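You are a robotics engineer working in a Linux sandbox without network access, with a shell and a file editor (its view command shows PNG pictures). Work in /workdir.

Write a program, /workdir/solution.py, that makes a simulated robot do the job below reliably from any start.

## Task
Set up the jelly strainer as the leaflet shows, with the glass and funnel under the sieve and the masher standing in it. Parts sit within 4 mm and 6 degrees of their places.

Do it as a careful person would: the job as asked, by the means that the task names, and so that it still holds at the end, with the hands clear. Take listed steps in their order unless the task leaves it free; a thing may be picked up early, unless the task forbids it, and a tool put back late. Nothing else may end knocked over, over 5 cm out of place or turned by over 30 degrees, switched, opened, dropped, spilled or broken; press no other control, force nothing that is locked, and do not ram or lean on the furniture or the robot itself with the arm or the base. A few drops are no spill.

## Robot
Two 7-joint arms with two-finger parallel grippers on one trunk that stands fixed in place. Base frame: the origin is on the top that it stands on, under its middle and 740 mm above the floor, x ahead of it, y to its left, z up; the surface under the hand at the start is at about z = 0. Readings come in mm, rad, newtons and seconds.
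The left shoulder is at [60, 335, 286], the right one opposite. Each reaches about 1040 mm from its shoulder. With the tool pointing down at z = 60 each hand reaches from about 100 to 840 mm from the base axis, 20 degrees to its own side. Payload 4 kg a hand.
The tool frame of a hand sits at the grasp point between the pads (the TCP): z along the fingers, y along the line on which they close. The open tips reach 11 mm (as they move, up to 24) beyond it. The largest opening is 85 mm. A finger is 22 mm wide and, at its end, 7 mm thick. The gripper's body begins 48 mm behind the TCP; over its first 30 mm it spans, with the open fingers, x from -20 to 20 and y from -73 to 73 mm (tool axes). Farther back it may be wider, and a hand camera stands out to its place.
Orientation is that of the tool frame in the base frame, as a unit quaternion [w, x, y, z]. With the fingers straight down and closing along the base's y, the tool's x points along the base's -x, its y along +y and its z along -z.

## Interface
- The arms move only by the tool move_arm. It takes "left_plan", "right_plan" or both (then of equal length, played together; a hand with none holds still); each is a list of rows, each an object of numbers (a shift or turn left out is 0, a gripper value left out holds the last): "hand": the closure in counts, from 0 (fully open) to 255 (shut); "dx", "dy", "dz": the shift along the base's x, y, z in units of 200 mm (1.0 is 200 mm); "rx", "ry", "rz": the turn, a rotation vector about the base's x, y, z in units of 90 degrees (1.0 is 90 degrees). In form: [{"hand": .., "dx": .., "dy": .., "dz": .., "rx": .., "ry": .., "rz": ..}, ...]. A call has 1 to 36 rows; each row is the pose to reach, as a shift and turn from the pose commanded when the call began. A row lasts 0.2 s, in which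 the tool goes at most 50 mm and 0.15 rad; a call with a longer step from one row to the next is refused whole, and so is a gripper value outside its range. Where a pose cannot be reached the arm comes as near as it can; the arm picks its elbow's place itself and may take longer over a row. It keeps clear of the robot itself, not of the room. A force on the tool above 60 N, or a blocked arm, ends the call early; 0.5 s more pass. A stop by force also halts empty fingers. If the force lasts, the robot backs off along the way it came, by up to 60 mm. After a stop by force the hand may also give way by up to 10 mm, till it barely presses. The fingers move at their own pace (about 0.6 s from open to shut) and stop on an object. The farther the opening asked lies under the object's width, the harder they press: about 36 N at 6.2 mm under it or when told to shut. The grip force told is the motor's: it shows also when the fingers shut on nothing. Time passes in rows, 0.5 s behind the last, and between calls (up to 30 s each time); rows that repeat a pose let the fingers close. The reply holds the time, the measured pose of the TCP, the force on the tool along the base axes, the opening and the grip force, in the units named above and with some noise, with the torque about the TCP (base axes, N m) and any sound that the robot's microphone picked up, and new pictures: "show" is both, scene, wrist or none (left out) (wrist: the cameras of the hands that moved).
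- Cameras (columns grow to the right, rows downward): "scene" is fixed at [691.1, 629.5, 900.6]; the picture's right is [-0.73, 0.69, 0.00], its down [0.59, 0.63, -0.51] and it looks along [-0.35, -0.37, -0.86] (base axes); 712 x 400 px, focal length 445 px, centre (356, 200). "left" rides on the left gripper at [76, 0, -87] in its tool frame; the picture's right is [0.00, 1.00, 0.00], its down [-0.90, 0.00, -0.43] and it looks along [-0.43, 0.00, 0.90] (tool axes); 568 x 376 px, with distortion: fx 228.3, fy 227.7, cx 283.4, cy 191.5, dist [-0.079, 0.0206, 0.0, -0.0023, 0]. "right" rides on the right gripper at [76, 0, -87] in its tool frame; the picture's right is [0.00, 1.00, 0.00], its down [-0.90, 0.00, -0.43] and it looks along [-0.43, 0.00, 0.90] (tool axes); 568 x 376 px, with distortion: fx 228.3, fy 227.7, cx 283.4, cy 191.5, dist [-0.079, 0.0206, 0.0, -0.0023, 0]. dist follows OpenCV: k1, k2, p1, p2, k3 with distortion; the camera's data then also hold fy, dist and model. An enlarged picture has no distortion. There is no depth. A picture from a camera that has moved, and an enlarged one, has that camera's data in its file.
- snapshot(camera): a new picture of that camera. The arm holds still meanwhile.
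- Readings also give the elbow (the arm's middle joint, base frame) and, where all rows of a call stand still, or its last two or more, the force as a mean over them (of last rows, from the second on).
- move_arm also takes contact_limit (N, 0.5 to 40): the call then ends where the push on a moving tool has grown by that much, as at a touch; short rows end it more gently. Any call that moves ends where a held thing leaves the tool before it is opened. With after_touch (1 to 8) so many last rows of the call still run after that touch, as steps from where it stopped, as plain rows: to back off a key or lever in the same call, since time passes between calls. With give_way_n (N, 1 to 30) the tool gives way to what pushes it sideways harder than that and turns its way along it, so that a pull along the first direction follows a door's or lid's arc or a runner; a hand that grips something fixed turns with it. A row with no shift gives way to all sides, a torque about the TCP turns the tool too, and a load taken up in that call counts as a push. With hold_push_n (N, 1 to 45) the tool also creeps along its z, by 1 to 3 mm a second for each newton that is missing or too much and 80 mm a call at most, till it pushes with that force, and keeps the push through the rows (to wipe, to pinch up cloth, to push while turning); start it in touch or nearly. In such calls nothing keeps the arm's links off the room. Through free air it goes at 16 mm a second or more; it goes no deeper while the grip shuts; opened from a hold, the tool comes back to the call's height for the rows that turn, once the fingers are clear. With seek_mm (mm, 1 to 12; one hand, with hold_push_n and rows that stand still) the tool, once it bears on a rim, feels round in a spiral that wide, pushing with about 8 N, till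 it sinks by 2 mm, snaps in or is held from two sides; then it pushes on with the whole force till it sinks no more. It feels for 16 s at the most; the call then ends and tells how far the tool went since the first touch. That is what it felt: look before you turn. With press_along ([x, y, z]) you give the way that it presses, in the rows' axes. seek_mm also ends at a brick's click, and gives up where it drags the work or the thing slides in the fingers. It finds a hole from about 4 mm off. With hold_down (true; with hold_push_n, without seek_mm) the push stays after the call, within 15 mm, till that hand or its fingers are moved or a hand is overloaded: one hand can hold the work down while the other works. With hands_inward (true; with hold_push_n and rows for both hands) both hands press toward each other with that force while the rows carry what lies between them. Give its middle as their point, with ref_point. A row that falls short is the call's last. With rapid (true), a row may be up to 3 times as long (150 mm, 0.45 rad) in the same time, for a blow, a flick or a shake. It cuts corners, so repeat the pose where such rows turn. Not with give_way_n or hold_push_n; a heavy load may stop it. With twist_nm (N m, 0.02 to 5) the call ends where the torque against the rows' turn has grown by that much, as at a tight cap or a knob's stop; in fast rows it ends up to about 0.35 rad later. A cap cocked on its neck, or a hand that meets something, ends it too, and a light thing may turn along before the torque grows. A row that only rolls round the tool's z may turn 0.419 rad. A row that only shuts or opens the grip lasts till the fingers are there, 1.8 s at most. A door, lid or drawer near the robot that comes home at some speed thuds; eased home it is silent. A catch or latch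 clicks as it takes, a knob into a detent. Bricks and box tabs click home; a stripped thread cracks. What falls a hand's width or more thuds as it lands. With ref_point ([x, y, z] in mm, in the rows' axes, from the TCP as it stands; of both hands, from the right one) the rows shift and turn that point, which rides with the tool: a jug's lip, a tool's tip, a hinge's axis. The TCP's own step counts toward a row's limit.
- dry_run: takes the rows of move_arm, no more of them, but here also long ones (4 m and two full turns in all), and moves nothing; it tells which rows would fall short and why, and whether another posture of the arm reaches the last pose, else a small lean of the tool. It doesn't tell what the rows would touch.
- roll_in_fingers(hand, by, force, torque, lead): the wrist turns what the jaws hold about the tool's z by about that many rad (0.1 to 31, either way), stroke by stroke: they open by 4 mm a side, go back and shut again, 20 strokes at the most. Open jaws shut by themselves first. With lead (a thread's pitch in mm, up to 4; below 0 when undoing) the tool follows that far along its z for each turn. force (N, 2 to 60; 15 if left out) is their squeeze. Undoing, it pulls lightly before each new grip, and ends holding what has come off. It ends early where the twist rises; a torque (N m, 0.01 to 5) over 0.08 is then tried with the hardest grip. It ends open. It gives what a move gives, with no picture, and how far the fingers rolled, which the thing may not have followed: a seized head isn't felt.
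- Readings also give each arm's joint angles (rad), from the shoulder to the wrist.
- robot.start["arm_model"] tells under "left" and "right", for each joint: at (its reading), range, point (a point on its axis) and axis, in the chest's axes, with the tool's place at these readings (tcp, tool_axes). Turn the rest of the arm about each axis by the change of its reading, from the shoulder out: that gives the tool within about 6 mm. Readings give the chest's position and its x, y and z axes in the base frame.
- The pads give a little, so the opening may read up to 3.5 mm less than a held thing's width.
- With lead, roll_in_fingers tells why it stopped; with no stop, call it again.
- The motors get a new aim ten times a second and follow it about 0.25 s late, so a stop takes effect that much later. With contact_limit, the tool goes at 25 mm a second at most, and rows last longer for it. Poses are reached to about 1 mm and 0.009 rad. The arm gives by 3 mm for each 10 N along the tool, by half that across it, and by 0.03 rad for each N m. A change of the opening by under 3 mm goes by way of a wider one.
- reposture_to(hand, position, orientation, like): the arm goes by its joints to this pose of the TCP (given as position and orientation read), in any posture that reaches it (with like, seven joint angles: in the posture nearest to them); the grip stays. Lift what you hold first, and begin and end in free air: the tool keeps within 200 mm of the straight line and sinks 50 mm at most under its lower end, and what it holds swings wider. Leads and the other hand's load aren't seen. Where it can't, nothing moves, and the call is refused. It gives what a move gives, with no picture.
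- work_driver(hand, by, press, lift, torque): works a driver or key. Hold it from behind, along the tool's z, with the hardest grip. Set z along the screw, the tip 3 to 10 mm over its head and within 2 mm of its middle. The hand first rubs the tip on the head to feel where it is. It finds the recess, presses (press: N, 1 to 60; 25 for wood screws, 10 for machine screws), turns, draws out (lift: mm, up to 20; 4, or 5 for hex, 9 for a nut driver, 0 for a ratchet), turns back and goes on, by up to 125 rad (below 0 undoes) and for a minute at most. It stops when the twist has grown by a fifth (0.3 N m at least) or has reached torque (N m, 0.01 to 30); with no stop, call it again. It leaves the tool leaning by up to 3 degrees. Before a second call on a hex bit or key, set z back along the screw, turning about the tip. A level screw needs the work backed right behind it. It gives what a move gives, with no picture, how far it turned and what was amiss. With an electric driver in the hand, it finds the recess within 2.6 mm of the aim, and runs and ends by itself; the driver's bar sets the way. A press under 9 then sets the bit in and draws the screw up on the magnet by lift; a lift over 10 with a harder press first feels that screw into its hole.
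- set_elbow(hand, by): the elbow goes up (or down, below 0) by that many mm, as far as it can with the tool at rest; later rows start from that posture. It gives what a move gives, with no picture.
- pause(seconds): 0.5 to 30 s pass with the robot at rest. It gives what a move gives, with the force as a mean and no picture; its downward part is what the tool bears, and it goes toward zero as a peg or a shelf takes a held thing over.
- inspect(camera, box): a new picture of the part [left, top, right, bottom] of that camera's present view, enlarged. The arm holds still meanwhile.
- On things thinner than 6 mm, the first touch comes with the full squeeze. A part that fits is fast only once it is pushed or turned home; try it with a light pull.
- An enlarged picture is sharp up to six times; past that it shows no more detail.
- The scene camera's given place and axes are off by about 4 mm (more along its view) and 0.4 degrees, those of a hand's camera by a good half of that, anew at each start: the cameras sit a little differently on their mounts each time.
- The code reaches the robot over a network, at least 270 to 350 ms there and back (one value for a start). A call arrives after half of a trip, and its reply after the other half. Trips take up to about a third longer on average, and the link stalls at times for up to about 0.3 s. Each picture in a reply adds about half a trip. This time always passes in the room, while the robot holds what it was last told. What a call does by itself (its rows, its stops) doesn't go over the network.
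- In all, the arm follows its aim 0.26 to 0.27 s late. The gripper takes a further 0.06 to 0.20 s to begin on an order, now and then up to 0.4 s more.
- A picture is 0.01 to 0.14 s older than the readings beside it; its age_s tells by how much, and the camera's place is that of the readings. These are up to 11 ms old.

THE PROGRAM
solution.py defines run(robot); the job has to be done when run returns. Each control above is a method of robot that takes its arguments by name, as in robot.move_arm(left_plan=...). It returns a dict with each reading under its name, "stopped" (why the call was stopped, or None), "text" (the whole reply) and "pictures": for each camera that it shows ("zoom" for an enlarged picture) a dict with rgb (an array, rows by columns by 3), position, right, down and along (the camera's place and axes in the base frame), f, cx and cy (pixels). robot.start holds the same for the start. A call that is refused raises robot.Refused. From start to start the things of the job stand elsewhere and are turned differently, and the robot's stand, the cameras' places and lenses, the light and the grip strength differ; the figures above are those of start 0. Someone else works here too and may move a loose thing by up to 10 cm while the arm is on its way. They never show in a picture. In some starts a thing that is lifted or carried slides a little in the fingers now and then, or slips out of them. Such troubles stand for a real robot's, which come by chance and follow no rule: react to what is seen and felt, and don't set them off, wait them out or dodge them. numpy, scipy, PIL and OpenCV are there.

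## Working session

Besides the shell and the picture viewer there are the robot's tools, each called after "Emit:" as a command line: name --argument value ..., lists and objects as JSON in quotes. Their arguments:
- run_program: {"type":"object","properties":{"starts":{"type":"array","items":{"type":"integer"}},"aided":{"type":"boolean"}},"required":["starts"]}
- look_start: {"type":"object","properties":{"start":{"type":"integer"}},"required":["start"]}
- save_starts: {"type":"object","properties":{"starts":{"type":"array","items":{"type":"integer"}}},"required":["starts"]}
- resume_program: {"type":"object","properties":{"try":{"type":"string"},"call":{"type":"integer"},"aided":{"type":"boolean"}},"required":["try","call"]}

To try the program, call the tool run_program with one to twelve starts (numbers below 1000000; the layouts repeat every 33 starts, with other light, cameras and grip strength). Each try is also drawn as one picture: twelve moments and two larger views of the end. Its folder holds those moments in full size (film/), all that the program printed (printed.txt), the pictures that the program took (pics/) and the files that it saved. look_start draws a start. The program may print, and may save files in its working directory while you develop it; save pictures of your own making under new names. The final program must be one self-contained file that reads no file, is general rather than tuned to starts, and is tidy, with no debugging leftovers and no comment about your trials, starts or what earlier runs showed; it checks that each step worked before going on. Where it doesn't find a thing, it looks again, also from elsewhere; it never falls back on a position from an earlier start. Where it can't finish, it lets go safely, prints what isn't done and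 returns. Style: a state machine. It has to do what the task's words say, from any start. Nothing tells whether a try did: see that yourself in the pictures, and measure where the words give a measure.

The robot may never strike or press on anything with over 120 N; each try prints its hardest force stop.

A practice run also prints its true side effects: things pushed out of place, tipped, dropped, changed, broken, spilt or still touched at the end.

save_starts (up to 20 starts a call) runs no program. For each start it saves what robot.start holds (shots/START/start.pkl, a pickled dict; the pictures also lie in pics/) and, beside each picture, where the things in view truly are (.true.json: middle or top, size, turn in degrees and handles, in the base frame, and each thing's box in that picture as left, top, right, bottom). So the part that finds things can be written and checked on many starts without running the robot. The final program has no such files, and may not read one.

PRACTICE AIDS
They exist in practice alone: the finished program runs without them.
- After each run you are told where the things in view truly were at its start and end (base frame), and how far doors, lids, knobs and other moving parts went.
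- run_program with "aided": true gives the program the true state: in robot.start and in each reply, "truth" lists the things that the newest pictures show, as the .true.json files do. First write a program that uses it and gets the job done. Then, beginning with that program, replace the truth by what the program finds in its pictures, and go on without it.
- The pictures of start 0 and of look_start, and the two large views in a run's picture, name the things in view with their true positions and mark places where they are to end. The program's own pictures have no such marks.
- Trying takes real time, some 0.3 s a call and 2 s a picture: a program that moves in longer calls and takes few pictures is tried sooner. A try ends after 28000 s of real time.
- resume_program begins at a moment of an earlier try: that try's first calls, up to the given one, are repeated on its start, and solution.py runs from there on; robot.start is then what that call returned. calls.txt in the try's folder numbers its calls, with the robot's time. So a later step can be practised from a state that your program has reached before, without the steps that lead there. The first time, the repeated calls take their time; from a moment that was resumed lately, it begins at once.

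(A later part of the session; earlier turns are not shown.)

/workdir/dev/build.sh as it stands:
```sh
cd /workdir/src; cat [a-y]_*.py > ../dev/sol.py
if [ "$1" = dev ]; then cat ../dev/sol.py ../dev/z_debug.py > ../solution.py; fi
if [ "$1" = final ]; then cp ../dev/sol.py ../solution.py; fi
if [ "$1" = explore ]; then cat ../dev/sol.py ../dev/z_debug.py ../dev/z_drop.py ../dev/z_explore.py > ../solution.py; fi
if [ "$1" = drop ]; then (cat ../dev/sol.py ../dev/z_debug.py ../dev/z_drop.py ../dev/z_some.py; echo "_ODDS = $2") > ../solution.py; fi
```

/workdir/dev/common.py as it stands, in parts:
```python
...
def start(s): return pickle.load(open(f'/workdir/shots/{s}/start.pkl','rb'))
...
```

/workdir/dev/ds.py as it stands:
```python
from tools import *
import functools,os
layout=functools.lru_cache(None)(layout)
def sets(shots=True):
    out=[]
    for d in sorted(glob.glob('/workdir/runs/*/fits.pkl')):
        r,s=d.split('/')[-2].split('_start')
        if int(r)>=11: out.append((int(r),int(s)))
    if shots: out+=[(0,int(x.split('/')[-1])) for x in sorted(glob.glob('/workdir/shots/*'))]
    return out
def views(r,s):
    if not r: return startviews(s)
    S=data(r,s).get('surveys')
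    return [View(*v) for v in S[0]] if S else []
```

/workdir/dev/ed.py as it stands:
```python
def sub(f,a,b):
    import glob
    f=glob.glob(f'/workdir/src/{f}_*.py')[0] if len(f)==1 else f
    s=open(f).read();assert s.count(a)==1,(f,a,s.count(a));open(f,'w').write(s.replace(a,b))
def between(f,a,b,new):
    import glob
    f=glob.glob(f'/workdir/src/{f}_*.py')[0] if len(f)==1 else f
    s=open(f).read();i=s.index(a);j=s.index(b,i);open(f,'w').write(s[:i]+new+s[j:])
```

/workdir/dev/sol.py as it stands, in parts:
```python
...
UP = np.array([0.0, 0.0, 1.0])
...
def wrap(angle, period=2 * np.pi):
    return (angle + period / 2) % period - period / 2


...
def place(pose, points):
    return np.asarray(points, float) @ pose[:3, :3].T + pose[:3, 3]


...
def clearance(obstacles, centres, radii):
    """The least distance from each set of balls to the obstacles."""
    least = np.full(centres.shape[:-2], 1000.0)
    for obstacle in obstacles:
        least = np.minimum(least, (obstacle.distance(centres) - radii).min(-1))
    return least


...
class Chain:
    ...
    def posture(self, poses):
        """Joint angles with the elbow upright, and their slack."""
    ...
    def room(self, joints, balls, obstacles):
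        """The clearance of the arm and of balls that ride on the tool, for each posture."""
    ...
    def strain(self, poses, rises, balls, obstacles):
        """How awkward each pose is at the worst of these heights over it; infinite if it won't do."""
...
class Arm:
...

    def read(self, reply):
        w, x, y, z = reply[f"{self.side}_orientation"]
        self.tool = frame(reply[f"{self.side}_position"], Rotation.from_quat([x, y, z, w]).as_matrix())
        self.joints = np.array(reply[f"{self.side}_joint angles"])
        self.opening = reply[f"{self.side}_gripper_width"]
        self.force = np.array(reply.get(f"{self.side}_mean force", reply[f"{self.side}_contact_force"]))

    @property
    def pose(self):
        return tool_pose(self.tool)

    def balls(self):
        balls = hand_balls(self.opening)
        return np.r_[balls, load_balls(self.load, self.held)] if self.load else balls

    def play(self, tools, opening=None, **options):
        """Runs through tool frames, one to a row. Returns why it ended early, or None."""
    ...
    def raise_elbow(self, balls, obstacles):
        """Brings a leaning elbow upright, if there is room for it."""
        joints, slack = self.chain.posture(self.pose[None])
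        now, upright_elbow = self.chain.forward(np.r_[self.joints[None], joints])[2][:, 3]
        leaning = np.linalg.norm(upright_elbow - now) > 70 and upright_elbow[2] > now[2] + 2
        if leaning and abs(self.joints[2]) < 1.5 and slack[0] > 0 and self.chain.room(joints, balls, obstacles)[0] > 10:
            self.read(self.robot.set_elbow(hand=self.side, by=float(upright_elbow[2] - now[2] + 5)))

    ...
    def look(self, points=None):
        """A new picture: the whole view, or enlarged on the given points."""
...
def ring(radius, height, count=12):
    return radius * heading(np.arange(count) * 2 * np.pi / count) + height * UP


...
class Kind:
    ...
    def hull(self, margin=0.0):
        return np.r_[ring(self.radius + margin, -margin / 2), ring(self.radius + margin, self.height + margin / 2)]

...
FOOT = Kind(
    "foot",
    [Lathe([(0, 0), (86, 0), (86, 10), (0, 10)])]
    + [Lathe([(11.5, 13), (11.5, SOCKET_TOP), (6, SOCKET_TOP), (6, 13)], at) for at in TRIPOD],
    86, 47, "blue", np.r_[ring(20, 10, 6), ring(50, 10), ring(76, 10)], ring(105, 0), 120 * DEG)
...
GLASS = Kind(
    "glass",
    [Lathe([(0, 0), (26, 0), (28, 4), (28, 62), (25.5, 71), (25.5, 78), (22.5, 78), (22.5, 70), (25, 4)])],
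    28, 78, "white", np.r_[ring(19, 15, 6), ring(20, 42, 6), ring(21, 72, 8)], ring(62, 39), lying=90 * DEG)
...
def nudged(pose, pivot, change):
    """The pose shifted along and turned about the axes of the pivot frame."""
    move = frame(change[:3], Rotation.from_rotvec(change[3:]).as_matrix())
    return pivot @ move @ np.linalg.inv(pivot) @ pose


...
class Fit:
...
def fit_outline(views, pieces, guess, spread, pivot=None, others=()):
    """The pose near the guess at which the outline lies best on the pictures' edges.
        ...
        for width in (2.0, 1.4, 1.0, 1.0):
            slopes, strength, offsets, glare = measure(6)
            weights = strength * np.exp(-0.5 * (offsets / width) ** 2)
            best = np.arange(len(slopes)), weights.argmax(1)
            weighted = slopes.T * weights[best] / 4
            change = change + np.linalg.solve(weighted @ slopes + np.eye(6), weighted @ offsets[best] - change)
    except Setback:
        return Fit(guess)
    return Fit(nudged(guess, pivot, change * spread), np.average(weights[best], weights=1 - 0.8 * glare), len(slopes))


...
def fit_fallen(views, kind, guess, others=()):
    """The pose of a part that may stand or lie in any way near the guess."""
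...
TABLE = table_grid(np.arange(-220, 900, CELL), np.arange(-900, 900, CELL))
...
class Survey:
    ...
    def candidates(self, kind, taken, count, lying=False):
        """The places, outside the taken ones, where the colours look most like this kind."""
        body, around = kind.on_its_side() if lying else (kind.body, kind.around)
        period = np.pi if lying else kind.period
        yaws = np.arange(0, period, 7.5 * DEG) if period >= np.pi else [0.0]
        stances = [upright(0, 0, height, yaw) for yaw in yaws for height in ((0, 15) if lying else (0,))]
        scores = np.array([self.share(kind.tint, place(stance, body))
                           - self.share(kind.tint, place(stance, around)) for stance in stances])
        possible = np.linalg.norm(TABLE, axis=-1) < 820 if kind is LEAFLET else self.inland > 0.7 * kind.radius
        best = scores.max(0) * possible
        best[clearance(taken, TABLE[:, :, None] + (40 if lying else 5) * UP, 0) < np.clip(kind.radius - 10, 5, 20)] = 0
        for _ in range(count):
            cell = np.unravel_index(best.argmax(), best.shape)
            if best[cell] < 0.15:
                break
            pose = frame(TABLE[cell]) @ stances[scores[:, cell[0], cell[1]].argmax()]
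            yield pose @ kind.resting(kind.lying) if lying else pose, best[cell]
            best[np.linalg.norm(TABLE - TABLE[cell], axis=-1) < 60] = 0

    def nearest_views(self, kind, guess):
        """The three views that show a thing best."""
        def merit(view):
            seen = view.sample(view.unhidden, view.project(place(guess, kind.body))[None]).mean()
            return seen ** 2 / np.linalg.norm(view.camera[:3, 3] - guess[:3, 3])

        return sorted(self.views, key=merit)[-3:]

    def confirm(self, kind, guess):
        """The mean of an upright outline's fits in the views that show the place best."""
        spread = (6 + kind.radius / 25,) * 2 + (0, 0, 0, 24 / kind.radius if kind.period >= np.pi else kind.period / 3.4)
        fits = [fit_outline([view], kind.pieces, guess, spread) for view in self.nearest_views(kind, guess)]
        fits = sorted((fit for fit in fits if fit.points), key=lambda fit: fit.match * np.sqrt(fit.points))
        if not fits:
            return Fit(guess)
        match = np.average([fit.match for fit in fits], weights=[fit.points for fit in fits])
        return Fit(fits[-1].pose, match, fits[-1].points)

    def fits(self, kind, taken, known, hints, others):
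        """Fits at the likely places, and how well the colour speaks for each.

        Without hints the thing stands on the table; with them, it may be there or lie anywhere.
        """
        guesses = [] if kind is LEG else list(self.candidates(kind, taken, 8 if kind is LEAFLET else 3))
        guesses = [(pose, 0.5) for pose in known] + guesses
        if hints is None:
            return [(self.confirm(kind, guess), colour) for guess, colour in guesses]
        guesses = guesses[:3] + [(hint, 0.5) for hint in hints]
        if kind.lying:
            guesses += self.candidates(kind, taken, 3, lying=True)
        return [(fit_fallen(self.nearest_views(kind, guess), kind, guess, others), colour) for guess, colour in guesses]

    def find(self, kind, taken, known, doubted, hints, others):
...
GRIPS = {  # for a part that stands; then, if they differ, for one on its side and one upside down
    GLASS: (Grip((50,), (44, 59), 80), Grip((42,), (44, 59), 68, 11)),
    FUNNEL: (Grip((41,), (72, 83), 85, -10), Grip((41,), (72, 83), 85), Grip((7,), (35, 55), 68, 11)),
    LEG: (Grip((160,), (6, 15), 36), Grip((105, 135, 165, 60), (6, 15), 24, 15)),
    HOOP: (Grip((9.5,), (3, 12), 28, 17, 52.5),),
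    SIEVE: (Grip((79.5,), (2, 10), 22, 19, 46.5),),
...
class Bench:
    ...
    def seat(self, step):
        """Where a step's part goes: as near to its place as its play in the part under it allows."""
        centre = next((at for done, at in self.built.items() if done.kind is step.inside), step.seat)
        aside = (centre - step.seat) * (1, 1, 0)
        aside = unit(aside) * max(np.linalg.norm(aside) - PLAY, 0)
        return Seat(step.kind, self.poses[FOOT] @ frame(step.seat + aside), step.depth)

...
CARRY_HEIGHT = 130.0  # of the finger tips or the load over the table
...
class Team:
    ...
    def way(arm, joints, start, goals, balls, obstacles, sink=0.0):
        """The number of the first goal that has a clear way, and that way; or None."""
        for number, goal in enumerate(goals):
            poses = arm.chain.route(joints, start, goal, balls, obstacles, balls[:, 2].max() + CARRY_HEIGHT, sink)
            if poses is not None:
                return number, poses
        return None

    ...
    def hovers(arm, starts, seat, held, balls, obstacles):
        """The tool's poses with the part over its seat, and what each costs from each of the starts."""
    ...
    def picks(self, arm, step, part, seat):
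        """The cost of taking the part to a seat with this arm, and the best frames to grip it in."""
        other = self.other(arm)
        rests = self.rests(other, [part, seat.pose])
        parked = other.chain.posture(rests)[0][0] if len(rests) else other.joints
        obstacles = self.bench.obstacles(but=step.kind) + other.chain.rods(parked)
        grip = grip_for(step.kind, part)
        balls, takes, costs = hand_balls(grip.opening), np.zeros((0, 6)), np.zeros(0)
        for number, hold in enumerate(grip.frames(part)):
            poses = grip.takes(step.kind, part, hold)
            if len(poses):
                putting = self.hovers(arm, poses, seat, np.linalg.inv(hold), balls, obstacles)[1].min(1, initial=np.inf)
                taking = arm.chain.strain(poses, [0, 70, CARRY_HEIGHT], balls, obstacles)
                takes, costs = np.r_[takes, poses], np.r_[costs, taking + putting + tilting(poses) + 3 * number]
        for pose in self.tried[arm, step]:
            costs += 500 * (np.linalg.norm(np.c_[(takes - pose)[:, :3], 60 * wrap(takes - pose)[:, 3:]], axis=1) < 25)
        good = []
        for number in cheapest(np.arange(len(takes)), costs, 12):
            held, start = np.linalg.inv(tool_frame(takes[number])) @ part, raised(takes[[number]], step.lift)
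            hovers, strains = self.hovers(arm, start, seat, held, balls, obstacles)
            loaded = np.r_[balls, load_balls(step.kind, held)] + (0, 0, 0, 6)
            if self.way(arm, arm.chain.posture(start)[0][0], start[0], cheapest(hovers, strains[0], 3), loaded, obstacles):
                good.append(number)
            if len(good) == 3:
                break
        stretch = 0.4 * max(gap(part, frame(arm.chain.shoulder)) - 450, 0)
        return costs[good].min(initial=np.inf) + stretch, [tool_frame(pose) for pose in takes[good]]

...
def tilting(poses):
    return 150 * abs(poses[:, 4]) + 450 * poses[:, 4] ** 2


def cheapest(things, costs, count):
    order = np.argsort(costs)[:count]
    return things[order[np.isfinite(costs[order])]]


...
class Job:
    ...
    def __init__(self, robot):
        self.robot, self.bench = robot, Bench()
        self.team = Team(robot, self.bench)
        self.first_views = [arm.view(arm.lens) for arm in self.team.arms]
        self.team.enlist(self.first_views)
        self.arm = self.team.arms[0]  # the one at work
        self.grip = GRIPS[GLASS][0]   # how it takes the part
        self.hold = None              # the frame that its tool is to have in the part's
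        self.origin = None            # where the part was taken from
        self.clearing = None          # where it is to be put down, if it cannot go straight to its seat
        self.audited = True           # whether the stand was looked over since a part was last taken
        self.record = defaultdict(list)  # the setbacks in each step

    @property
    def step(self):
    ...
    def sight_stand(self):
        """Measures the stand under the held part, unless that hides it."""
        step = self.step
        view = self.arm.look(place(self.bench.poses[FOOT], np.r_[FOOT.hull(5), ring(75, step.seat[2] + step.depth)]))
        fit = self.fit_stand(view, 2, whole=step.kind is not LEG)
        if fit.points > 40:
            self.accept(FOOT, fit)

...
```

```bash
cd /workdir/dev; cat > e1.py <<'E'
from ed import *
sub('c','''        if leaning and abs(self.joints[2]) < 1.5 and slack[0] > 0 and self.chain.room(joints, balls, obstacles)[0] > 10:
''','''        possible = abs(self.joints[2]) < 1.5 and slack[0] > 0
        if leaning and possible and self.chain.room(joints, balls, obstacles)[0] > 10:
''')
sub('e','''    return Fit(nudged(guess, pivot, change * spread), np.average(weights[best], weights=1 - 0.8 * glare), len(slopes))''',
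'''    match = np.average(weights[best], weights=1 - 0.8 * glare)
    return Fit(nudged(guess, pivot, change * spread), match, len(slopes))''')
sub('f','''        best[clearance(taken, TABLE[:, :, None] + (40 if lying else 5) * UP, 0) < np.clip(kind.radius - 10, 5, 20)] = 0
''','''        room = clearance(taken, TABLE[:, :, None] + (40 if lying else 5) * UP, 0)
        best[room < np.clip(kind.radius - 10, 5, 20)] = 0
''')
sub('f','''        spread = (6 + kind.radius / 25,) * 2 + (0, 0, 0, 24 / kind.radius if kind.period >= np.pi else kind.period / 3.4)
        fits = [fit_outline([view], kind.pieces, guess, spread) for view in self.nearest_views(kind, guess)]
''','''        shift, turn = 6 + kind.radius / 25, 24 / kind.radius if kind.period >= np.pi else kind.period / 3.4
        fits = [fit_outline([view], kind.pieces, guess, (shift, shift, 0, 0, 0, turn))
                for view in self.nearest_views(kind, guess)]
''')
sub('f','''        return [(fit_fallen(self.nearest_views(kind, guess), kind, guess, others), colour) for guess, colour in guesses]''',
'''        return [(fit_fallen(self.nearest_views(kind, guess), kind, guess, others), colour)
                for guess, colour in guesses]''')
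sub('f','''        """Fits at the likely places, and how well the colour speaks for each.

        Without hints the thing stands on the table; with them, it may be there or lie anywhere.
        """''','''        """Fits at the known and the likely places, and how well the colour speaks for each.

        If hints is None the thing stands on the table; else it may be at a hint, or lie anywhere.
        """''')
sub('h','''                putting = self.hovers(arm, poses, seat, np.linalg.inv(hold), balls, obstacles)[1].min(1, initial=np.inf)
                taking = arm.chain.strain(poses, [0, 70, CARRY_HEIGHT], balls, obstacles)
                takes, costs = np.r_[takes, poses], np.r_[costs, taking + putting + tilting(poses) + 3 * number]
''','''                taking = arm.chain.strain(poses, [0, 70, CARRY_HEIGHT], balls, obstacles) + tilting(poses)
                putting = self.hovers(arm, poses, seat, np.linalg.inv(hold), balls, obstacles)[1]
                takes = np.r_[takes, poses]
                costs = np.r_[costs, taking + putting.min(1, initial=np.inf) + 3 * number]
''')
sub('h','''            costs += 500 * (np.linalg.norm(np.c_[(takes - pose)[:, :3], 60 * wrap(takes - pose)[:, 3:]], axis=1) < 25)
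''','''            apart = np.c_[(takes - pose)[:, :3], 60 * wrap(takes - pose)[:, 3:]]
            costs += 500 * (np.linalg.norm(apart, axis=1) < 25)
''')
sub('h','''            if self.way(arm, arm.chain.posture(start)[0][0], start[0], cheapest(hovers, strains[0], 3), loaded, obstacles):
''','''            joints = arm.chain.posture(start)[0][0]
            if self.way(arm, joints, start[0], cheapest(hovers, strains[0], 3), loaded, obstacles):
''')
sub('i','''        step = self.step
        view = self.arm.look(place(self.bench.poses[FOOT], np.r_[FOOT.hull(5), ring(75, step.seat[2] + step.depth)]))
''','''        step, foot = self.step, self.bench.poses[FOOT]
        view = self.arm.look(place(foot, np.r_[FOOT.hull(5), ring(75, step.seat[2] + step.depth)]))
''')
between('i','''        self.arm = self.team.arms[0]''','''    @property
    def step''','''        self.arm = self.team.arms[0]     # the one at work
        self.grip = GRIPS[GLASS][0]      # how it takes the part
        self.hold = None                 # the frame that its tool is to have in the part's
        self.origin = None               # where the part was taken from
        self.clearing = None             # where it is to be put down, if it cannot go straight to its seat
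        self.audited = True              # whether the stand was looked over since a part was last taken
        self.record = defaultdict(list)  # the setbacks in each step

''')
E
python e1.py; sh build.sh dev; cat mock.py | head -120; (OMP_NUM_THREADS=1 timeout 560 python fe.py runs 20 > /tmp/fe.txt; cat /tmp/fe.txt)
```

```text
from tools import *
import sol,sys,io,contextlib
class Refused(Exception):pass
class Fake:
    Refused=Refused
    def __init__(s,n):
        s.start=d=start(n);ch=frame(d["chest position"], np.array(d["chest axes"]).T)
        s.c={h:Chain(d['arm_model'][h],ch) for h in('left','right')};s.q={h:np.array(d[h+'_joint angles']) for h in s.c};s.T={h:toolof(d,h) for h in s.c};s.w={h:85. for h in s.c};s.t=0;s.elb=0
        s.M={h:np.linalg.inv(s.T[h])@camera_frame(d['pictures'][h]) for h in s.c};s.minslack=9;s.minroom=99
    def rep(s,text=''):
        r=dict(stopped=None,text=text)
        for h in s.c:
            x,y,z,w=Rotation.from_matrix(s.T[h][:3,:3]).as_quat()
            r.update({h+'_position':s.T[h][:3,3].copy(),h+'_orientation':[w,x,y,z],h+'_joint angles':s.q[h],h+'_gripper_width':s.w[h],h+'_contact_force':[0,0,0]})
        return r
    def move_arm(s,**k):
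        h='left' if 'left_plan' in k else 'right';T0=s.T[h];text='';s.t+=.9
        for r in k[h+'_plan']:
            T=frame(T0[:3,3]+200*np.array([r['dx'],r['dy'],r['dz']]),Rotation.from_rotvec(np.pi/2*np.array([r['rx'],r['ry'],r['rz']])).as_matrix()@T0[:3,:3])
            assert np.linalg.norm(T[:3,3]-s.T[h][:3,3])<=50 and Rotation.from_matrix(T[:3,:3]@s.T[h][:3,:3].T).magnitude()<=.15
            q,sl=s.c[h].converge(s.q[h][None],tool_pose(T)[None],3);s.q[h]=q[0];s.T[h]=T;s.t+=.2
            s.minslack=min(s.minslack,sl[0])
            if sl[0]<0:text='out of reach';print('OOR',q[0],tool_pose(T))
            if 'hand' in r: s.w[h]=85*(1-r['hand']/255) if r['hand']<255 else np.mean(s.job.grip.widths)
        return s.rep(text)
    def pause(s,**k): s.t+=.9;return s.rep()
    def set_elbow(s,hand,by):
        q=s.c[hand].posture(tool_pose(s.T[hand])[None])[0][0];s.q[hand]=s.q[hand]+wrap(q-s.q[hand]);s.t+=3;s.elb+=1;return s.rep()
    def reposture_to(s,hand,position,orientation,like):
        s.q[hand]=np.array(like);s.T[hand]=frame(position,Rotation.from_quat(np.roll(orientation,-1)).as_matrix());s.t+=8;s.elb+=1;return s.rep()
    def snapshot(s,camera,box=None):
        C=s.T[camera]@s.M[camera];p=dict(s.start['pictures'][camera],position=C[:3,3],right=C[:3,0],down=C[:3,1],along=C[:3,2]);s.t+=.5
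        return dict(pictures={camera:p,'zoom':p})
    inspect=snapshot
WALL={1:790,2:790,3:400,4:590,7:750,10:890,11:840,12:790,13:590,15:790,16:790,19:690,20:990,21:640,24:690,26:690,32:690,8:690,23:590,27:690,29:690,30:640}
def trial(n,seed=0):
    T=layout(n);rng=np.random.default_rng(abs(seed)*100+n)
    if seed>0:
        for k in(GLASS,FUNNEL,HOOP,SIEVE,MASHER,FOOT):
            for _ in range(30):
                p=frame(heading(rng.uniform(0,7))*rng.uniform(30,100))@T[k][0];B=Bench();B.poses={a:b[0] for a,b in T.items() if a not in(k,LEG)}
                if clearance(B.obstacles()+[Rod((60,y,0),(60,y,99),50) for y in(330,-330)],(p[:3,3]+5*UP)[None],0)>k.radius+15 and p[0,3]>-40:T[k]=[p];break
    sol.fit_outline=lambda v,p,g,*a,**k:Fit(g,.9,100)
    sol.calibrate=lambda v,m,g:(m,g,0)
    Survey.find=lambda self,kind,*a:T[kind][0]
    Survey.candidates=lambda self,kind,*a:[(p,1) for p in T.get(QUINCE,[])]
    Survey.wall=lambda self,o:WALL.get(n%33,np.inf) if o>0 else np.inf
    Survey.bare=np.clip(np.minimum(TABLE[...,0]+60,650-abs(TABLE[...,1])),0,999)
    if seed==-1:return T
    R=Fake(n);J=R.job=Job(R);used=[];g=J.grasp
    def grasp(): used.append(J.arm.side[0]+(f'{J.arm.pose[4]/DEG:.0f}' if abs(J.arm.pose[4])>.05 else ''));return g()
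    J.grasp=grasp;o=io.StringIO();t=time.time()
    with contextlib.redirect_stdout(o):J.run()
    return f"{n}/{seed} {' '.join(used)} t{R.t:.0f} e{R.elb} cpu{time.time()-t:.0f} sl{R.minslack:.2f} "+o.getvalue().replace('The strainer is set up.\n','').replace('\n','; ')[:230]
def f(a):return trial(*a)
if __name__=='__main__':
    from multiprocessing import Pool
    seed=int(sys.argv[1]);ns=[int(a) for a in sys.argv[2:]] or list(range(33))+[36,69,135]
    with Pool(2) as P:
        for r in P.imap(f,[(n,seed) for n in ns]):print(r,flush=True)
foot 17 wrong 0 | ratio 24/101:13.1(0.84,0.69) 23/57:13.6(0.95,0.78) 23/48:13.6(0.94,0.75) 24/112:16.3(0.95,0.77) 24/104:18.5(0.91,0.78) | gap 101:5 69:5 112:5 | yaw 30:0 101:0 32:0 104:0
hoop 17 wrong 0 | ratio 20/69:14.3(0.80,0.71) 23/48:18.1(0.77,0.75) 24/101:19.4(0.54,0.60) 23/29:21.0(0.69,0.73) 20/40:24.6(0.74,0.72) | gap 32:5 107:5 29:5 | yaw 37:1 104:1 29:0 29:0
funnel 17 wrong 0 | ratio 23/48:11.1(0.86,0.71) 24/107:16.3(0.89,0.73) 24/101:27.6(0.73,0.63) 20/30:31.4(0.93,0.75) 20/69:33.3(0.80,0.65) | gap 69:6 101:5 100:4 | yaw 
leg block 17 wrong 0 | ratio 24/101:2.2(0.80,0.65) 23/57:3.6(0.88,0.63) 20/69:4.0(0.78,0.69) 24/100:4.8(0.73,0.72) 24/111:5.0(0.78,0.80) | gap 105:6 57:6 69:5 | yaw 57:1 105:1 30:0 100:0
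sieve 17 wrong 0 | ratio 20/69:7.4(0.91,0.62) 24/109:7.4(0.85,0.67) 20/37:9.7(0.86,0.66) 24/101:11.7(0.86,0.68) 20/32:12.2(0.87,0.67) | gap 69:5 101:5 32:4 | yaw 
glass 17 wrong 0 | ratio 23/57:3.8(0.82,0.62) 20/69:4.4(0.79,0.59) 23/29:6.1(0.75,0.58) 20/37:6.7(0.86,0.63) 20/29:6.9(0.76,0.58) | gap 32:8 104:5 101:4 | yaw 
masher 17 wrong 0 | ratio 23/48:4.1(0.68,0.59) 23/29:4.7(0.79,0.57) 20/29:5.4(0.78,0.60) 24/100:6.0(0.72,0.62) 24/105:7.0(0.85,0.54) | gap 100:6 57:4 109:4 | yaw 
leaflet 17 wrong 0 | ratio 24/107:2.3(0.47,0.81) 20/40:2.3(0.73,0.75) 23/57:2.3(0.73,0.70) 24/100:2.3(0.50,0.67) 24/101:2.4(0.76,0.71) | gap 101:6 100:4 69:3 | yaw 69:1 57:1 112:1 109:0
```

```bash
cd /workdir/dev; (OMP_NUM_THREADS=1 nohup python mock.py 0 3 7 12 20 > /tmp/mock.txt 2>&1; cat /tmp/mock.txt)
```

```text
3/0 r-12 r-12 r r12 r12 r r r t283 e3 cpu14 sl0.08 
7/0 l r l l l l l l t365 e8 cpu23 sl0.07 
12/0 r l-34 l l l l r l t343 e7 cpu19 sl0.14 
20/0 l-24 l-24 l l-12 l-12 l l l t343 e9 cpu17 sl0.07 
```

Emit:
run_program --starts '[198,201,202,205,207,209,212,213,214,215,216,217]'

```text
start 198: the program ran to its end; ended at 457 s after 223 calls; force stops 0; side effects: none; picture: runs/025_start198/film.png
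truly, at the start (base frame, mm): strainer foot middle [431.0, 186.0, 24.0], turned -53.0 degrees; strainer leg middle [564.0, 479.0, 107.0], turned -113.0 degrees; strainer leg middle [544.0, 433.0, 107.0], turned -113.0 degrees; strainer leg middle [525.0, 387.0, 107.0], turned -113.0 degrees; jelly glass middle [272.0, 352.0, 39.0], turned -116.0 degrees; jam funnel middle [668.0, 370.0, 23.0], turned -51.0 degrees; sieve hoop middle [150.0, 159.0, 8.0], turned 90.0 degrees; cone sieve middle [214.0, -55.0, 42.0], turned 36.0 degrees; wooden masher middle [353.0, 5.0, 61.0], turned -89.0 degrees; leg block middle [544.0, 433.0, 19.0], turned -113.0 degrees; leaflet middle [632.0, -67.0, 133.0], turned -143.0 degrees; windfall quince middle [338.0, -303.0, 42.0], turned -135.0 degrees
truly, at the end (base frame, mm): strainer foot middle [431.0, 186.0, 24.0], turned -53.0 degrees; strainer leg middle [440.0, 116.0, 112.0], turned -113.0 degrees; strainer leg middle [366.0, 213.0, 112.0], turned -113.0 degrees; strainer leg middle [487.0, 228.0, 112.0], turned -113.0 degrees; jelly glass middle [432.0, 187.0, 52.0], turned -102.0 degrees; jam funnel middle [432.0, 186.0, 100.0], turned -53.0 degrees; sieve hoop middle [419.0, 191.0, 199.0], turned 67.0 degrees; cone sieve middle [433.0, 185.0, 180.0], turned 36.0 degrees; wooden masher middle [431.0, 186.0, 203.0], turned -89.0 degrees; windfall quince middle [338.0, -303.0, 42.0], turned -135.0 degrees; windfall quince middle [219.0, -305.0, 42.0], turned -35.0 degrees; windfall quince middle [295.0, -405.0, 37.0], turned -85.0 degrees
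The strainer is set up.

start 201: the program ran to its end; ended at 376 s after 196 calls; force stops 0; side effects: none; picture: runs/025_start201/film.png
truly, at the start (base frame, mm): strainer foot middle [265.0, -291.0, 24.0], turned -84.0 degrees; strainer leg middle [304.0, -43.0, 107.0], turned -87.0 degrees; strainer leg middle [306.0, -93.0, 107.0], turned -87.0 degrees; strainer leg middle [309.0, -143.0, 107.0], turned -87.0 degrees; jelly glass middle [63.0, -105.0, 39.0], turned 119.0 degrees; jam funnel middle [299.0, 58.0, 23.0], turned 83.0 degrees; sieve hoop middle [185.0, -554.0, 8.0], turned 44.0 degrees; cone sieve middle [439.0, -592.0, 42.0], turned 37.0 degrees; wooden masher middle [455.0, -175.0, 61.0], turned -79.0 degrees; leaflet middle [644.0, -268.0, 133.0], turned -96.0 degrees; stewing pan middle [580.0, 205.0, 46.0], turned 75.0 degrees; windfall quince middle [603.0, -726.0, 42.0], turned -90.0 degrees
truly, at the end (base frame, mm): strainer foot middle [265.0, -291.0, 24.0], turned -84.0 degrees; strainer leg middle [237.0, -355.0, 112.0], turned -87.0 degrees; strainer leg middle [223.0, -235.0, 112.0], turned -27.0 degrees; strainer leg middle [334.0, -283.0, 112.0], turned -87.0 degrees; jelly glass middle [265.0, -291.0, 52.0], turned 59.0 degrees; jam funnel middle [265.0, -290.0, 100.0], turned 12.0 degrees; sieve hoop middle [257.0, -280.0, 199.0], turned 37.0 degrees; cone sieve middle [264.0, -290.0, 180.0], turned 39.0 degrees; wooden masher middle [265.0, -290.0, 203.0], turned -84.0 degrees; stewing pan middle [580.0, 205.0, 46.0], turned 75.0 degrees
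The strainer is set up.

start 202: the program ran to its end; ended at 431 s after 210 calls; force stops 0; side effects: none; picture: runs/025_start202/film.png
truly, at the start (base frame, mm): strainer foot middle [298.0, -90.0, 24.0], turned 6.0 degrees; strainer leg middle [413.0, 164.0, 107.0], turned -116.0 degrees; strainer leg middle [391.0, 119.0, 107.0], turned -116.0 degrees; strainer leg middle [369.0, 74.0, 107.0], turned -116.0 degrees; jelly glass middle [267.0, 59.0, 39.0], turned -81.0 degrees; jam funnel middle [185.0, 217.0, 23.0], turned 46.0 degrees; sieve hoop middle [100.0, -192.0, 8.0], turned -86.0 degrees; cone sieve middle [246.0, -389.0, 42.0], turned 64.0 degrees; wooden masher middle [401.0, -297.0, 61.0], turned 12.0 degrees; leaflet middle [584.0, -174.0, 133.0], turned -89.0 degrees; leg block middle [391.0, 119.0, 19.0], turned -116.0 degrees; windfall quince middle [603.0, -526.0, 42.0], turned -90.0 degrees; windfall quince middle [521.0, -611.0, 42.0], turned 10.0 degrees
truly, at the end (base frame, mm): strainer foot middle [298.0, -90.0, 24.0], turned 6.0 degrees; strainer leg middle [242.0, -132.0, 112.0], turned -116.0 degrees; strainer leg middle [290.0, -21.0, 112.0], turned -116.0 degrees; strainer leg middle [362.0, -119.0, 112.0], turned -116.0 degrees; jelly glass middle [298.0, -91.0, 52.0], turned -81.0 degrees; jam funnel middle [298.0, -90.0, 100.0], turned 46.0 degrees; sieve hoop middle [310.0, -95.0, 199.0], turned -114.0 degrees; cone sieve middle [298.0, -90.0, 180.0], turned 64.0 degrees; wooden masher middle [299.0, -90.0, 203.0], turned 12.0 degrees; leg block middle [391.0, 119.0, 19.0], turned -116.0 degrees
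The strainer is set up.

start 205: the program ran to its end; ended at 490 s after 243 calls; force stops 0; side effects: none; picture: runs/025_start205/film.png
truly, at the start (base frame, mm): strainer foot middle [241.0, 59.0, 24.0], turned -89.0 degrees; strainer leg middle [414.0, 294.0, 107.0], turned -95.0 degrees; strainer leg middle [409.0, 244.0, 107.0], turned -95.0 degrees; strainer leg middle [405.0, 194.0, 107.0], turned -95.0 degrees; jelly glass middle [312.0, 198.0, 39.0], turned 0.0 degrees; jam funnel middle [230.0, 332.0, 23.0], turned 51.0 degrees; sieve hoop middle [185.0, -136.0, 8.0], turned 0.0 degrees; cone sieve middle [271.0, -305.0, 42.0], turned 90.0 degrees; wooden masher middle [407.0, -85.0, 61.0], turned 115.0 degrees; leaflet middle [632.0, 39.0, 133.0], turned -96.0 degrees; stewing pan middle [580.0, 555.0, 46.0], turned 75.0 degrees; leg block middle [410.0, 244.0, 19.0], turned -95.0 degrees; windfall quince middle [603.0, -376.0, 42.0], turned -90.0 degrees
truly, at the end (base frame, mm): strainer foot middle [241.0, 59.0, 24.0], turned -89.0 degrees; strainer leg middle [207.0, -2.0, 112.0], turned -95.0 degrees; strainer leg middle [205.0, 119.0, 112.0], turned -95.0 degrees; strainer leg middle [311.0, 60.0, 112.0], turned -95.0 degrees; jelly glass middle [243.0, 58.0, 52.0], turned -15.0 degrees; jam funnel middle [243.0, 59.0, 100.0], turned 51.0 degrees; sieve hoop middle [235.0, 69.0, 199.0], turned 32.0 degrees; cone sieve middle [242.0, 58.0, 180.0], turned 90.0 degrees; wooden masher middle [241.0, 56.0, 203.0], turned 115.0 degrees; windfall quince middle [521.0, -461.0, 42.0], turned 10.0 degrees
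The strainer is set up.

start 207: the program ran to its end; ended at 582 s after 259 calls; force stops 0; side effects: none; picture: runs/025_start207/film.png
truly, at the start (base frame, mm): strainer foot middle [228.0, 105.0, 24.0], turned -85.0 degrees; strainer leg middle [330.0, 352.0, 107.0], turned -103.0 degrees; strainer leg middle [319.0, 304.0, 107.0], turned -103.0 degrees; strainer leg middle [307.0, 255.0, 107.0], turned -103.0 degrees; jelly glass middle [458.0, 85.0, 39.0], turned 163.0 degrees; jam funnel middle [160.0, 411.0, 23.0], turned 166.0 degrees; sieve hoop middle [148.0, -140.0, 8.0], turned 12.0 degrees; cone sieve middle [293.0, -316.0, 42.0], turned 127.0 degrees; wooden masher middle [287.0, -94.0, 61.0], turned 118.0 degrees; stewing pan middle [580.0, 605.0, 46.0], turned 75.0 degrees; windfall quince middle [603.0, -326.0, 42.0], turned -90.0 degrees; leg block middle [319.0, 304.0, 19.0], turned -103.0 degrees; windfall quince middle [521.0, -411.0, 42.0], turned 10.0 degrees; leaflet middle [651.0, 117.0, 133.0], turned -96.0 degrees; windfall quince middle [645.0, -428.0, 37.0], turned -40.0 degrees
truly, at the end (base frame, mm): strainer foot middle [228.0, 105.0, 24.0], turned -85.0 degrees; strainer leg middle [199.0, 42.0, 112.0], turned -103.0 degrees; strainer leg middle [188.0, 162.0, 112.0], turned -103.0 degrees; strainer leg middle [298.0, 112.0, 112.0], turned -103.0 degrees; jelly glass middle [229.0, 104.0, 52.0], turned 163.0 degrees; jam funnel middle [229.0, 106.0, 100.0], turned 166.0 degrees; sieve hoop middle [221.0, 116.0, 199.0], turned 35.0 degrees; cone sieve middle [229.0, 105.0, 180.0], turned 126.0 degrees; wooden masher middle [229.0, 105.0, 203.0], turned 118.0 degrees; leg block middle [319.0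, 304.0, 19.0], turned -103.0 degrees; windfall quince middle [521.0, -411.0, 42.0], turned 10.0 degrees
approach: the sieve is not where it was
The strainer is set up.

start 209: the program ran to its end; ended at 594 s after 263 calls; force stops 0; side effects: none; picture: runs/025_start209/film.png
truly, at the start (base frame, mm): strainer foot middle [212.0, 165.0, 24.0], turned -83.0 degrees; strainer leg middle [378.0, 419.0, 107.0], turned -114.0 degrees; strainer leg middle [358.0, 374.0, 107.0], turned -114.0 degrees; strainer leg middle [337.0, 328.0, 107.0], turned -114.0 degrees; jelly glass middle [239.0, 356.0, 39.0], turned -93.0 degrees; jam funnel middle [106.0, 454.0, 23.0], turned 116.0 degrees; sieve hoop middle [146.0, -102.0, 8.0], turned 168.0 degrees; cone sieve middle [372.0, -77.0, 42.0], turned -168.0 degrees; wooden masher middle [370.0, 213.0, 61.0], turned 32.0 degrees; leg block middle [358.0, 374.0, 19.0], turned -114.0 degrees; stewing pan middle [530.0, 655.0, 46.0], turned 75.0 degrees; leaflet middle [598.0, 204.0, 133.0], turned -96.0 degrees; windfall quince middle [553.0, -276.0, 42.0], turned -90.0 degrees
truly, at the end (base frame, mm): strainer foot middle [212.0, 165.0, 24.0], turned -83.0 degrees; strainer leg middle [185.0, 100.0, 112.0], turned -114.0 degrees; strainer leg middle [169.0, 220.0, 112.0], turned -54.0 degrees; strainer leg middle [281.0, 174.0, 112.0], turned -130.0 degrees; jelly glass middle [213.0, 165.0, 52.0], turned -92.0 degrees; jam funnel middle [212.0, 165.0, 100.0], turned 57.0 degrees; sieve hoop middle [208.0, 152.0, 199.0], turned 158.0 degrees; cone sieve middle [213.0, 164.0, 180.0], turned -168.0 degrees; wooden masher middle [214.0, 165.0, 203.0], turned 32.0 degrees; windfall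 quince middle [471.0, -361.0, 42.0], turned 10.0 degrees; windfall quince middle [553.0, -276.0, 42.0], turned -90.0 degrees
approach: the hoop is not where it was
The strainer is set up.

start 212: the program ran to its end; ended at 581 s after 266 calls; force stops 0; side effects: none; picture: runs/025_start212/film.png
truly, at the start (base frame, mm): strainer foot middle [293.0, 324.0, 24.0], turned 15.0 degrees; strainer leg middle [667.0, 329.0, 107.0], turned -166.0 degrees; strainer leg middle [619.0, 317.0, 107.0], turned -166.0 degrees; strainer leg middle [570.0, 305.0, 107.0], turned -166.0 degrees; jelly glass middle [461.0, 475.0, 39.0], turned -131.0 degrees; jam funnel middle [494.0, 210.0, 23.0], turned -176.0 degrees; sieve hoop middle [139.0, 112.0, 8.0], turned 32.0 degrees; cone sieve middle [262.0, -20.0, 42.0], turned 101.0 degrees; wooden masher middle [370.0, 114.0, 61.0], turned 97.0 degrees; leaflet middle [673.0, 1.0, 133.0], turned -136.0 degrees; windfall quince middle [338.0, -303.0, 42.0], turned -135.0 degrees; leg block middle [619.0, 317.0, 19.0], turned -166.0 degrees
truly, at the end (base frame, mm): strainer foot middle [293.0, 324.0, 24.0], turned 15.0 degrees; strainer leg middle [244.0, 274.0, 112.0], turned -166.0 degrees; strainer leg middle [275.0, 391.0, 112.0], turned -161.0 degrees; strainer leg middle [361.0, 306.0, 112.0], turned -166.0 degrees; jelly glass middle [293.0, 323.0, 52.0], turned -146.0 degrees; jam funnel middle [294.0, 323.0, 100.0], turned -176.0 degrees; sieve hoop middle [290.0, 336.0, 199.0], turned 16.0 degrees; cone sieve middle [293.0, 323.0, 180.0], turned 98.0 degrees; wooden masher middle [294.0, 323.0, 203.0], turned 97.0 degrees; windfall quince middle [338.0, -303.0, 42.0], turned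 -135.0 degrees; windfall quince middle [219.0, -305.0, 42.0], turned -35.0 degrees; windfall quince middle [295.0, -405.0, 37.0], turned -85.0 degrees
carry: stopped in row 17 (right hand): the held thing left the tool; the commanded pose is now the measured one
The strainer is set up.

start 213: the program ran to its end; ended at 510 s after 248 calls; force stops 0; side effects: none; picture: runs/025_start213/film.png
truly, at the start (base frame, mm): strainer foot middle [247.0, 100.0, 24.0], turned -90.0 degrees; strainer leg middle [323.0, 368.0, 107.0], turned -91.0 degrees; strainer leg middle [322.0, 318.0, 107.0], turned -91.0 degrees; strainer leg middle [321.0, 268.0, 107.0], turned -91.0 degrees; jelly glass middle [230.0, 278.0, 39.0], turned 29.0 degrees; jam funnel middle [186.0, 433.0, 23.0], turned 9.0 degrees; sieve hoop middle [233.0, -85.0, 8.0], turned -90.0 degrees; cone sieve middle [387.0, -206.0, 42.0], turned -8.0 degrees; wooden masher middle [255.0, -241.0, 61.0], turned 113.0 degrees; leaflet middle [498.0, 120.0, 133.0], turned -96.0 degrees; stewing pan middle [580.0, 605.0, 46.0], turned 75.0 degrees; leg block middle [322.0, 318.0, 19.0], turned -91.0 degrees; windfall quince middle [603.0, -326.0, 42.0], turned -90.0 degrees; windfall quince middle [521.0, -411.0, 42.0], turned 10.0 degrees
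truly, at the end (base frame, mm): strainer foot middle [247.0, 100.0, 24.0], turned -90.0 degrees; strainer leg middle [212.0, 39.0, 112.0], turned -91.0 degrees; strainer leg middle [212.0, 161.0, 112.0], turned -91.0 degrees; strainer leg middle [317.0, 100.0, 112.0], turned -91.0 degrees; jelly glass middle [247.0, 99.0, 52.0], turned -2.0 degrees; jam funnel middle [247.0, 100.0, 100.0], turned 6.0 degrees; sieve hoop middle [260.0, 99.0, 199.0], turned -90.0 degrees; cone sieve middle [249.0, 100.0, 180.0], turned -8.0 degrees; wooden masher middle [247.0, 100.0, 203.0], turned 113.0 degrees; leg block middle [322.0, 318.0, 19.0], turned -91.0 degrees; windfall quince middle [521.0, -411.0, 42.0], turned 10.0 degrees
insert: the funnel stopped 13 mm short of its seat
insert: the funnel stopped 8 mm short of its seat
The strainer is set up.

start 214: the program ran to its end; ended at 473 s after 224 calls; force stops 0; side effects: none; picture: runs/025_start214/film.png
truly, at the start (base frame, mm): strainer foot middle [212.0, 93.0, 24.0], turned -93.0 degrees; strainer leg middle [380.0, 353.0, 107.0], turned -86.0 degrees; strainer leg middle [383.0, 303.0, 107.0], turned -86.0 degrees; strainer leg middle [387.0, 253.0, 107.0], turned -86.0 degrees; jelly glass middle [167.0, 267.0, 39.0], turned 141.0 degrees; jam funnel middle [391.0, 136.0, 23.0], turned 64.0 degrees; sieve hoop middle [141.0, -165.0, 8.0], turned 152.0 degrees; cone sieve middle [316.0, -267.0, 42.0], turned -11.0 degrees; wooden masher middle [428.0, -66.0, 61.0], turned 20.0 degrees; leg block middle [383.0, 303.0, 19.0], turned -86.0 degrees; leaflet middle [606.0, 210.0, 133.0], turned -94.0 degrees; stewing pan middle [580.0, 605.0, 46.0], turned 75.0 degrees
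truly, at the end (base frame, mm): strainer foot middle [212.0, 93.0, 24.0], turned -93.0 degrees; strainer leg middle [173.0, 34.0, 112.0], turned -86.0 degrees; strainer leg middle [180.0, 155.0, 112.0], turned -86.0 degrees; strainer leg middle [282.0, 88.0, 112.0], turned -86.0 degrees; jelly glass middle [211.0, 91.0, 52.0], turned 123.0 degrees; jam funnel middle [211.0, 92.0, 100.0], turned 61.0 degrees; sieve hoop middle [205.0, 82.0, 199.0], turned 147.0 degrees; cone sieve middle [213.0, 93.0, 180.0], turned -11.0 degrees; wooden masher middle [212.0, 94.0, 203.0], turned 20.0 degrees; windfall quince middle [521.0, -411.0, 42.0], turned 10.0 degrees; leg block middle [383.0, 303.0, 19.0], turned -86.0 degrees
The strainer is set up.

start 215: the program ran to its end; ended at 574 s after 290 calls; force stops 0; side effects: none; picture: runs/025_start215/film.png
truly, at the start (base frame, mm): strainer foot middle [395.0, 272.0, 24.0], turned -136.0 degrees; strainer leg middle [638.0, 428.0, 107.0], turned -125.0 degrees; strainer leg middle [609.0, 387.0, 107.0], turned -125.0 degrees; strainer leg middle [580.0, 346.0, 107.0], turned -125.0 degrees; jelly glass middle [524.0, 199.0, 39.0], turned -159.0 degrees; jam funnel middle [405.0, 489.0, 23.0], turned 99.0 degrees; sieve hoop middle [139.0, 131.0, 8.0], turned -110.0 degrees; cone sieve middle [254.0, -20.0, 42.0], turned 59.0 degrees; wooden masher middle [402.0, 30.0, 61.0], turned 154.0 degrees; leaflet middle [620.0, -24.0, 133.0], turned -148.0 degrees; leg block middle [609.0, 387.0, 19.0], turned -125.0 degrees; windfall quince middle [338.0, -303.0, 42.0], turned -135.0 degrees
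truly, at the end (base frame, mm): strainer foot middle [395.0, 272.0, 24.0], turned -136.0 degrees; strainer leg middle [327.0, 254.0, 112.0], turned -121.0 degrees; strainer leg middle [414.0, 339.0, 112.0], turned -125.0 degrees; strainer leg middle [444.0, 222.0, 112.0], turned -136.0 degrees; jelly glass middle [396.0, 272.0, 52.0], turned -159.0 degrees; jam funnel middle [396.0, 272.0, 100.0], turned 93.0 degrees; sieve hoop middle [404.0, 262.0, 199.0], turned -136.0 degrees; cone sieve middle [393.0, 271.0, 180.0], turned 59.0 degrees; wooden masher middle [396.0, 271.0, 203.0], turned 154.0 degrees; windfall quince middle [338.0, -303.0, 42.0], turned -135.0 degrees; windfall quince middle [219.0, -305.0, 42.0], turned -35.0 degrees; windfall quince middle [295.0, -405.0, 37.0], turned -85.0 degrees
insert: the leg stopped 21 mm short of its seat
carry: stopped in row 8 (left hand): the held thing left the tool; the commanded pose is now the measured one
The strainer is set up.

start 216: the program ran to its end; ended at 590 s after 264 calls; force stops 0; side effects: none; picture: runs/025_start216/film.png
truly, at the start (base frame, mm): strainer foot middle [378.0, 287.0, 24.0], turned -134.0 degrees; strainer leg middle [638.0, 312.0, 107.0], turned -116.0 degrees; strainer leg middle [616.0, 267.0, 107.0], turned -116.0 degrees; strainer leg middle [594.0, 222.0, 107.0], turned -116.0 degrees; jelly glass middle [560.0, 599.0, 39.0], turned 148.0 degrees; jam funnel middle [442.0, 130.0, 23.0], turned -45.0 degrees; sieve hoop middle [176.0, 161.0, 8.0], turned -111.0 degrees; cone sieve middle [386.0, -116.0, 42.0], turned -129.0 degrees; wooden masher middle [327.0, 109.0, 61.0], turned 135.0 degrees; leaflet middle [705.0, 16.0, 133.0],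 turned -133.0 degrees; windfall quince middle [338.0, -303.0, 42.0], turned -135.0 degrees; leg block middle [616.0, 267.0, 19.0], turned -116.0 degrees
truly, at the end (base frame, mm): strainer foot middle [378.0, 287.0, 24.0], turned -135.0 degrees; strainer leg middle [311.0, 268.0, 112.0], turned -116.0 degrees; strainer leg middle [396.0, 355.0, 112.0], turned -116.0 degrees; strainer leg middle [428.0, 238.0, 112.0], turned -72.0 degrees; jelly glass middle [378.0, 286.0, 52.0], turned 148.0 degrees; jam funnel middle [378.0, 286.0, 100.0], turned -45.0 degrees; sieve hoop middle [365.0, 284.0, 199.0], turned 106.0 degrees; cone sieve middle [377.0, 287.0, 180.0], turned -130.0 degrees; wooden masher middle [378.0, 286.0, 203.0], turned 135.0 degrees; windfall quince middle [338.0, -303.0, 42.0], turned -135.0 degrees; windfall quince middle [219.0, -305.0, 42.0], turned -35.0 degrees; windfall quince middle [295.0, -405.0, 37.0], turned -85.0 degrees
carry: stopped in row 8 (right hand): the held thing left the tool; the commanded pose is now the measured one
The strainer is set up.

start 217: the program ran to its end; ended at 493 s after 248 calls; force stops 0; side effects: none; picture: runs/025_start217/film.png
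truly, at the start (base frame, mm): strainer foot middle [233.0, 9.0, 24.0], turned -97.0 degrees; strainer leg middle [361.0, 255.0, 107.0], turned -100.0 degrees; strainer leg middle [352.0, 206.0, 107.0], turned -100.0 degrees; strainer leg middle [343.0, 157.0, 107.0], turned -100.0 degrees; jelly glass middle [56.0, 162.0, 39.0], turned 11.0 degrees; jam funnel middle [213.0, 335.0, 23.0], turned -43.0 degrees; sieve hoop middle [207.0, -243.0, 8.0], turned 71.0 degrees; cone sieve middle [425.0, -222.0, 42.0], turned -165.0 degrees; wooden masher middle [446.0, 3.0, 61.0], turned 118.0 degrees; leg block middle [352.0, 206.0, 19.0], turned -100.0 degrees; leaflet middle [617.0, 81.0, 133.0], turned -85.0 degrees; stewing pan middle [580.0, 505.0, 46.0], turned 75.0 degrees; windfall quince middle [603.0, -426.0, 42.0], turned -90.0 degrees; windfall quince middle [521.0, -511.0, 42.0], turned 10.0 degrees
truly, at the end (base frame, mm): strainer foot middle [233.0, 9.0, 24.0], turned -97.0 degrees; strainer leg middle [190.0, -46.0, 112.0], turned -100.0 degrees; strainer leg middle [206.0, 74.0, 112.0], turned -100.0 degrees; strainer leg middle [302.0, 0.0, 112.0], turned -100.0 degrees; jelly glass middle [233.0, 9.0, 52.0], turned 11.0 degrees; jam funnel middle [234.0, 8.0, 100.0], turned -45.0 degrees; sieve hoop middle [229.0, 22.0, 199.0], turned 23.0 degrees; cone sieve middle [234.0, 9.0, 180.0], turned -159.0 degrees; wooden masher middle [233.0, 10.0, 203.0], turned 116.0 degrees; leg block middle [352.0, 206.0, 19.0], turned -100.0 degrees
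insert: the funnel stopped 14 mm short of its seat
insert: the sieve stopped 3 mm short of its seat
The strainer is set up.
```

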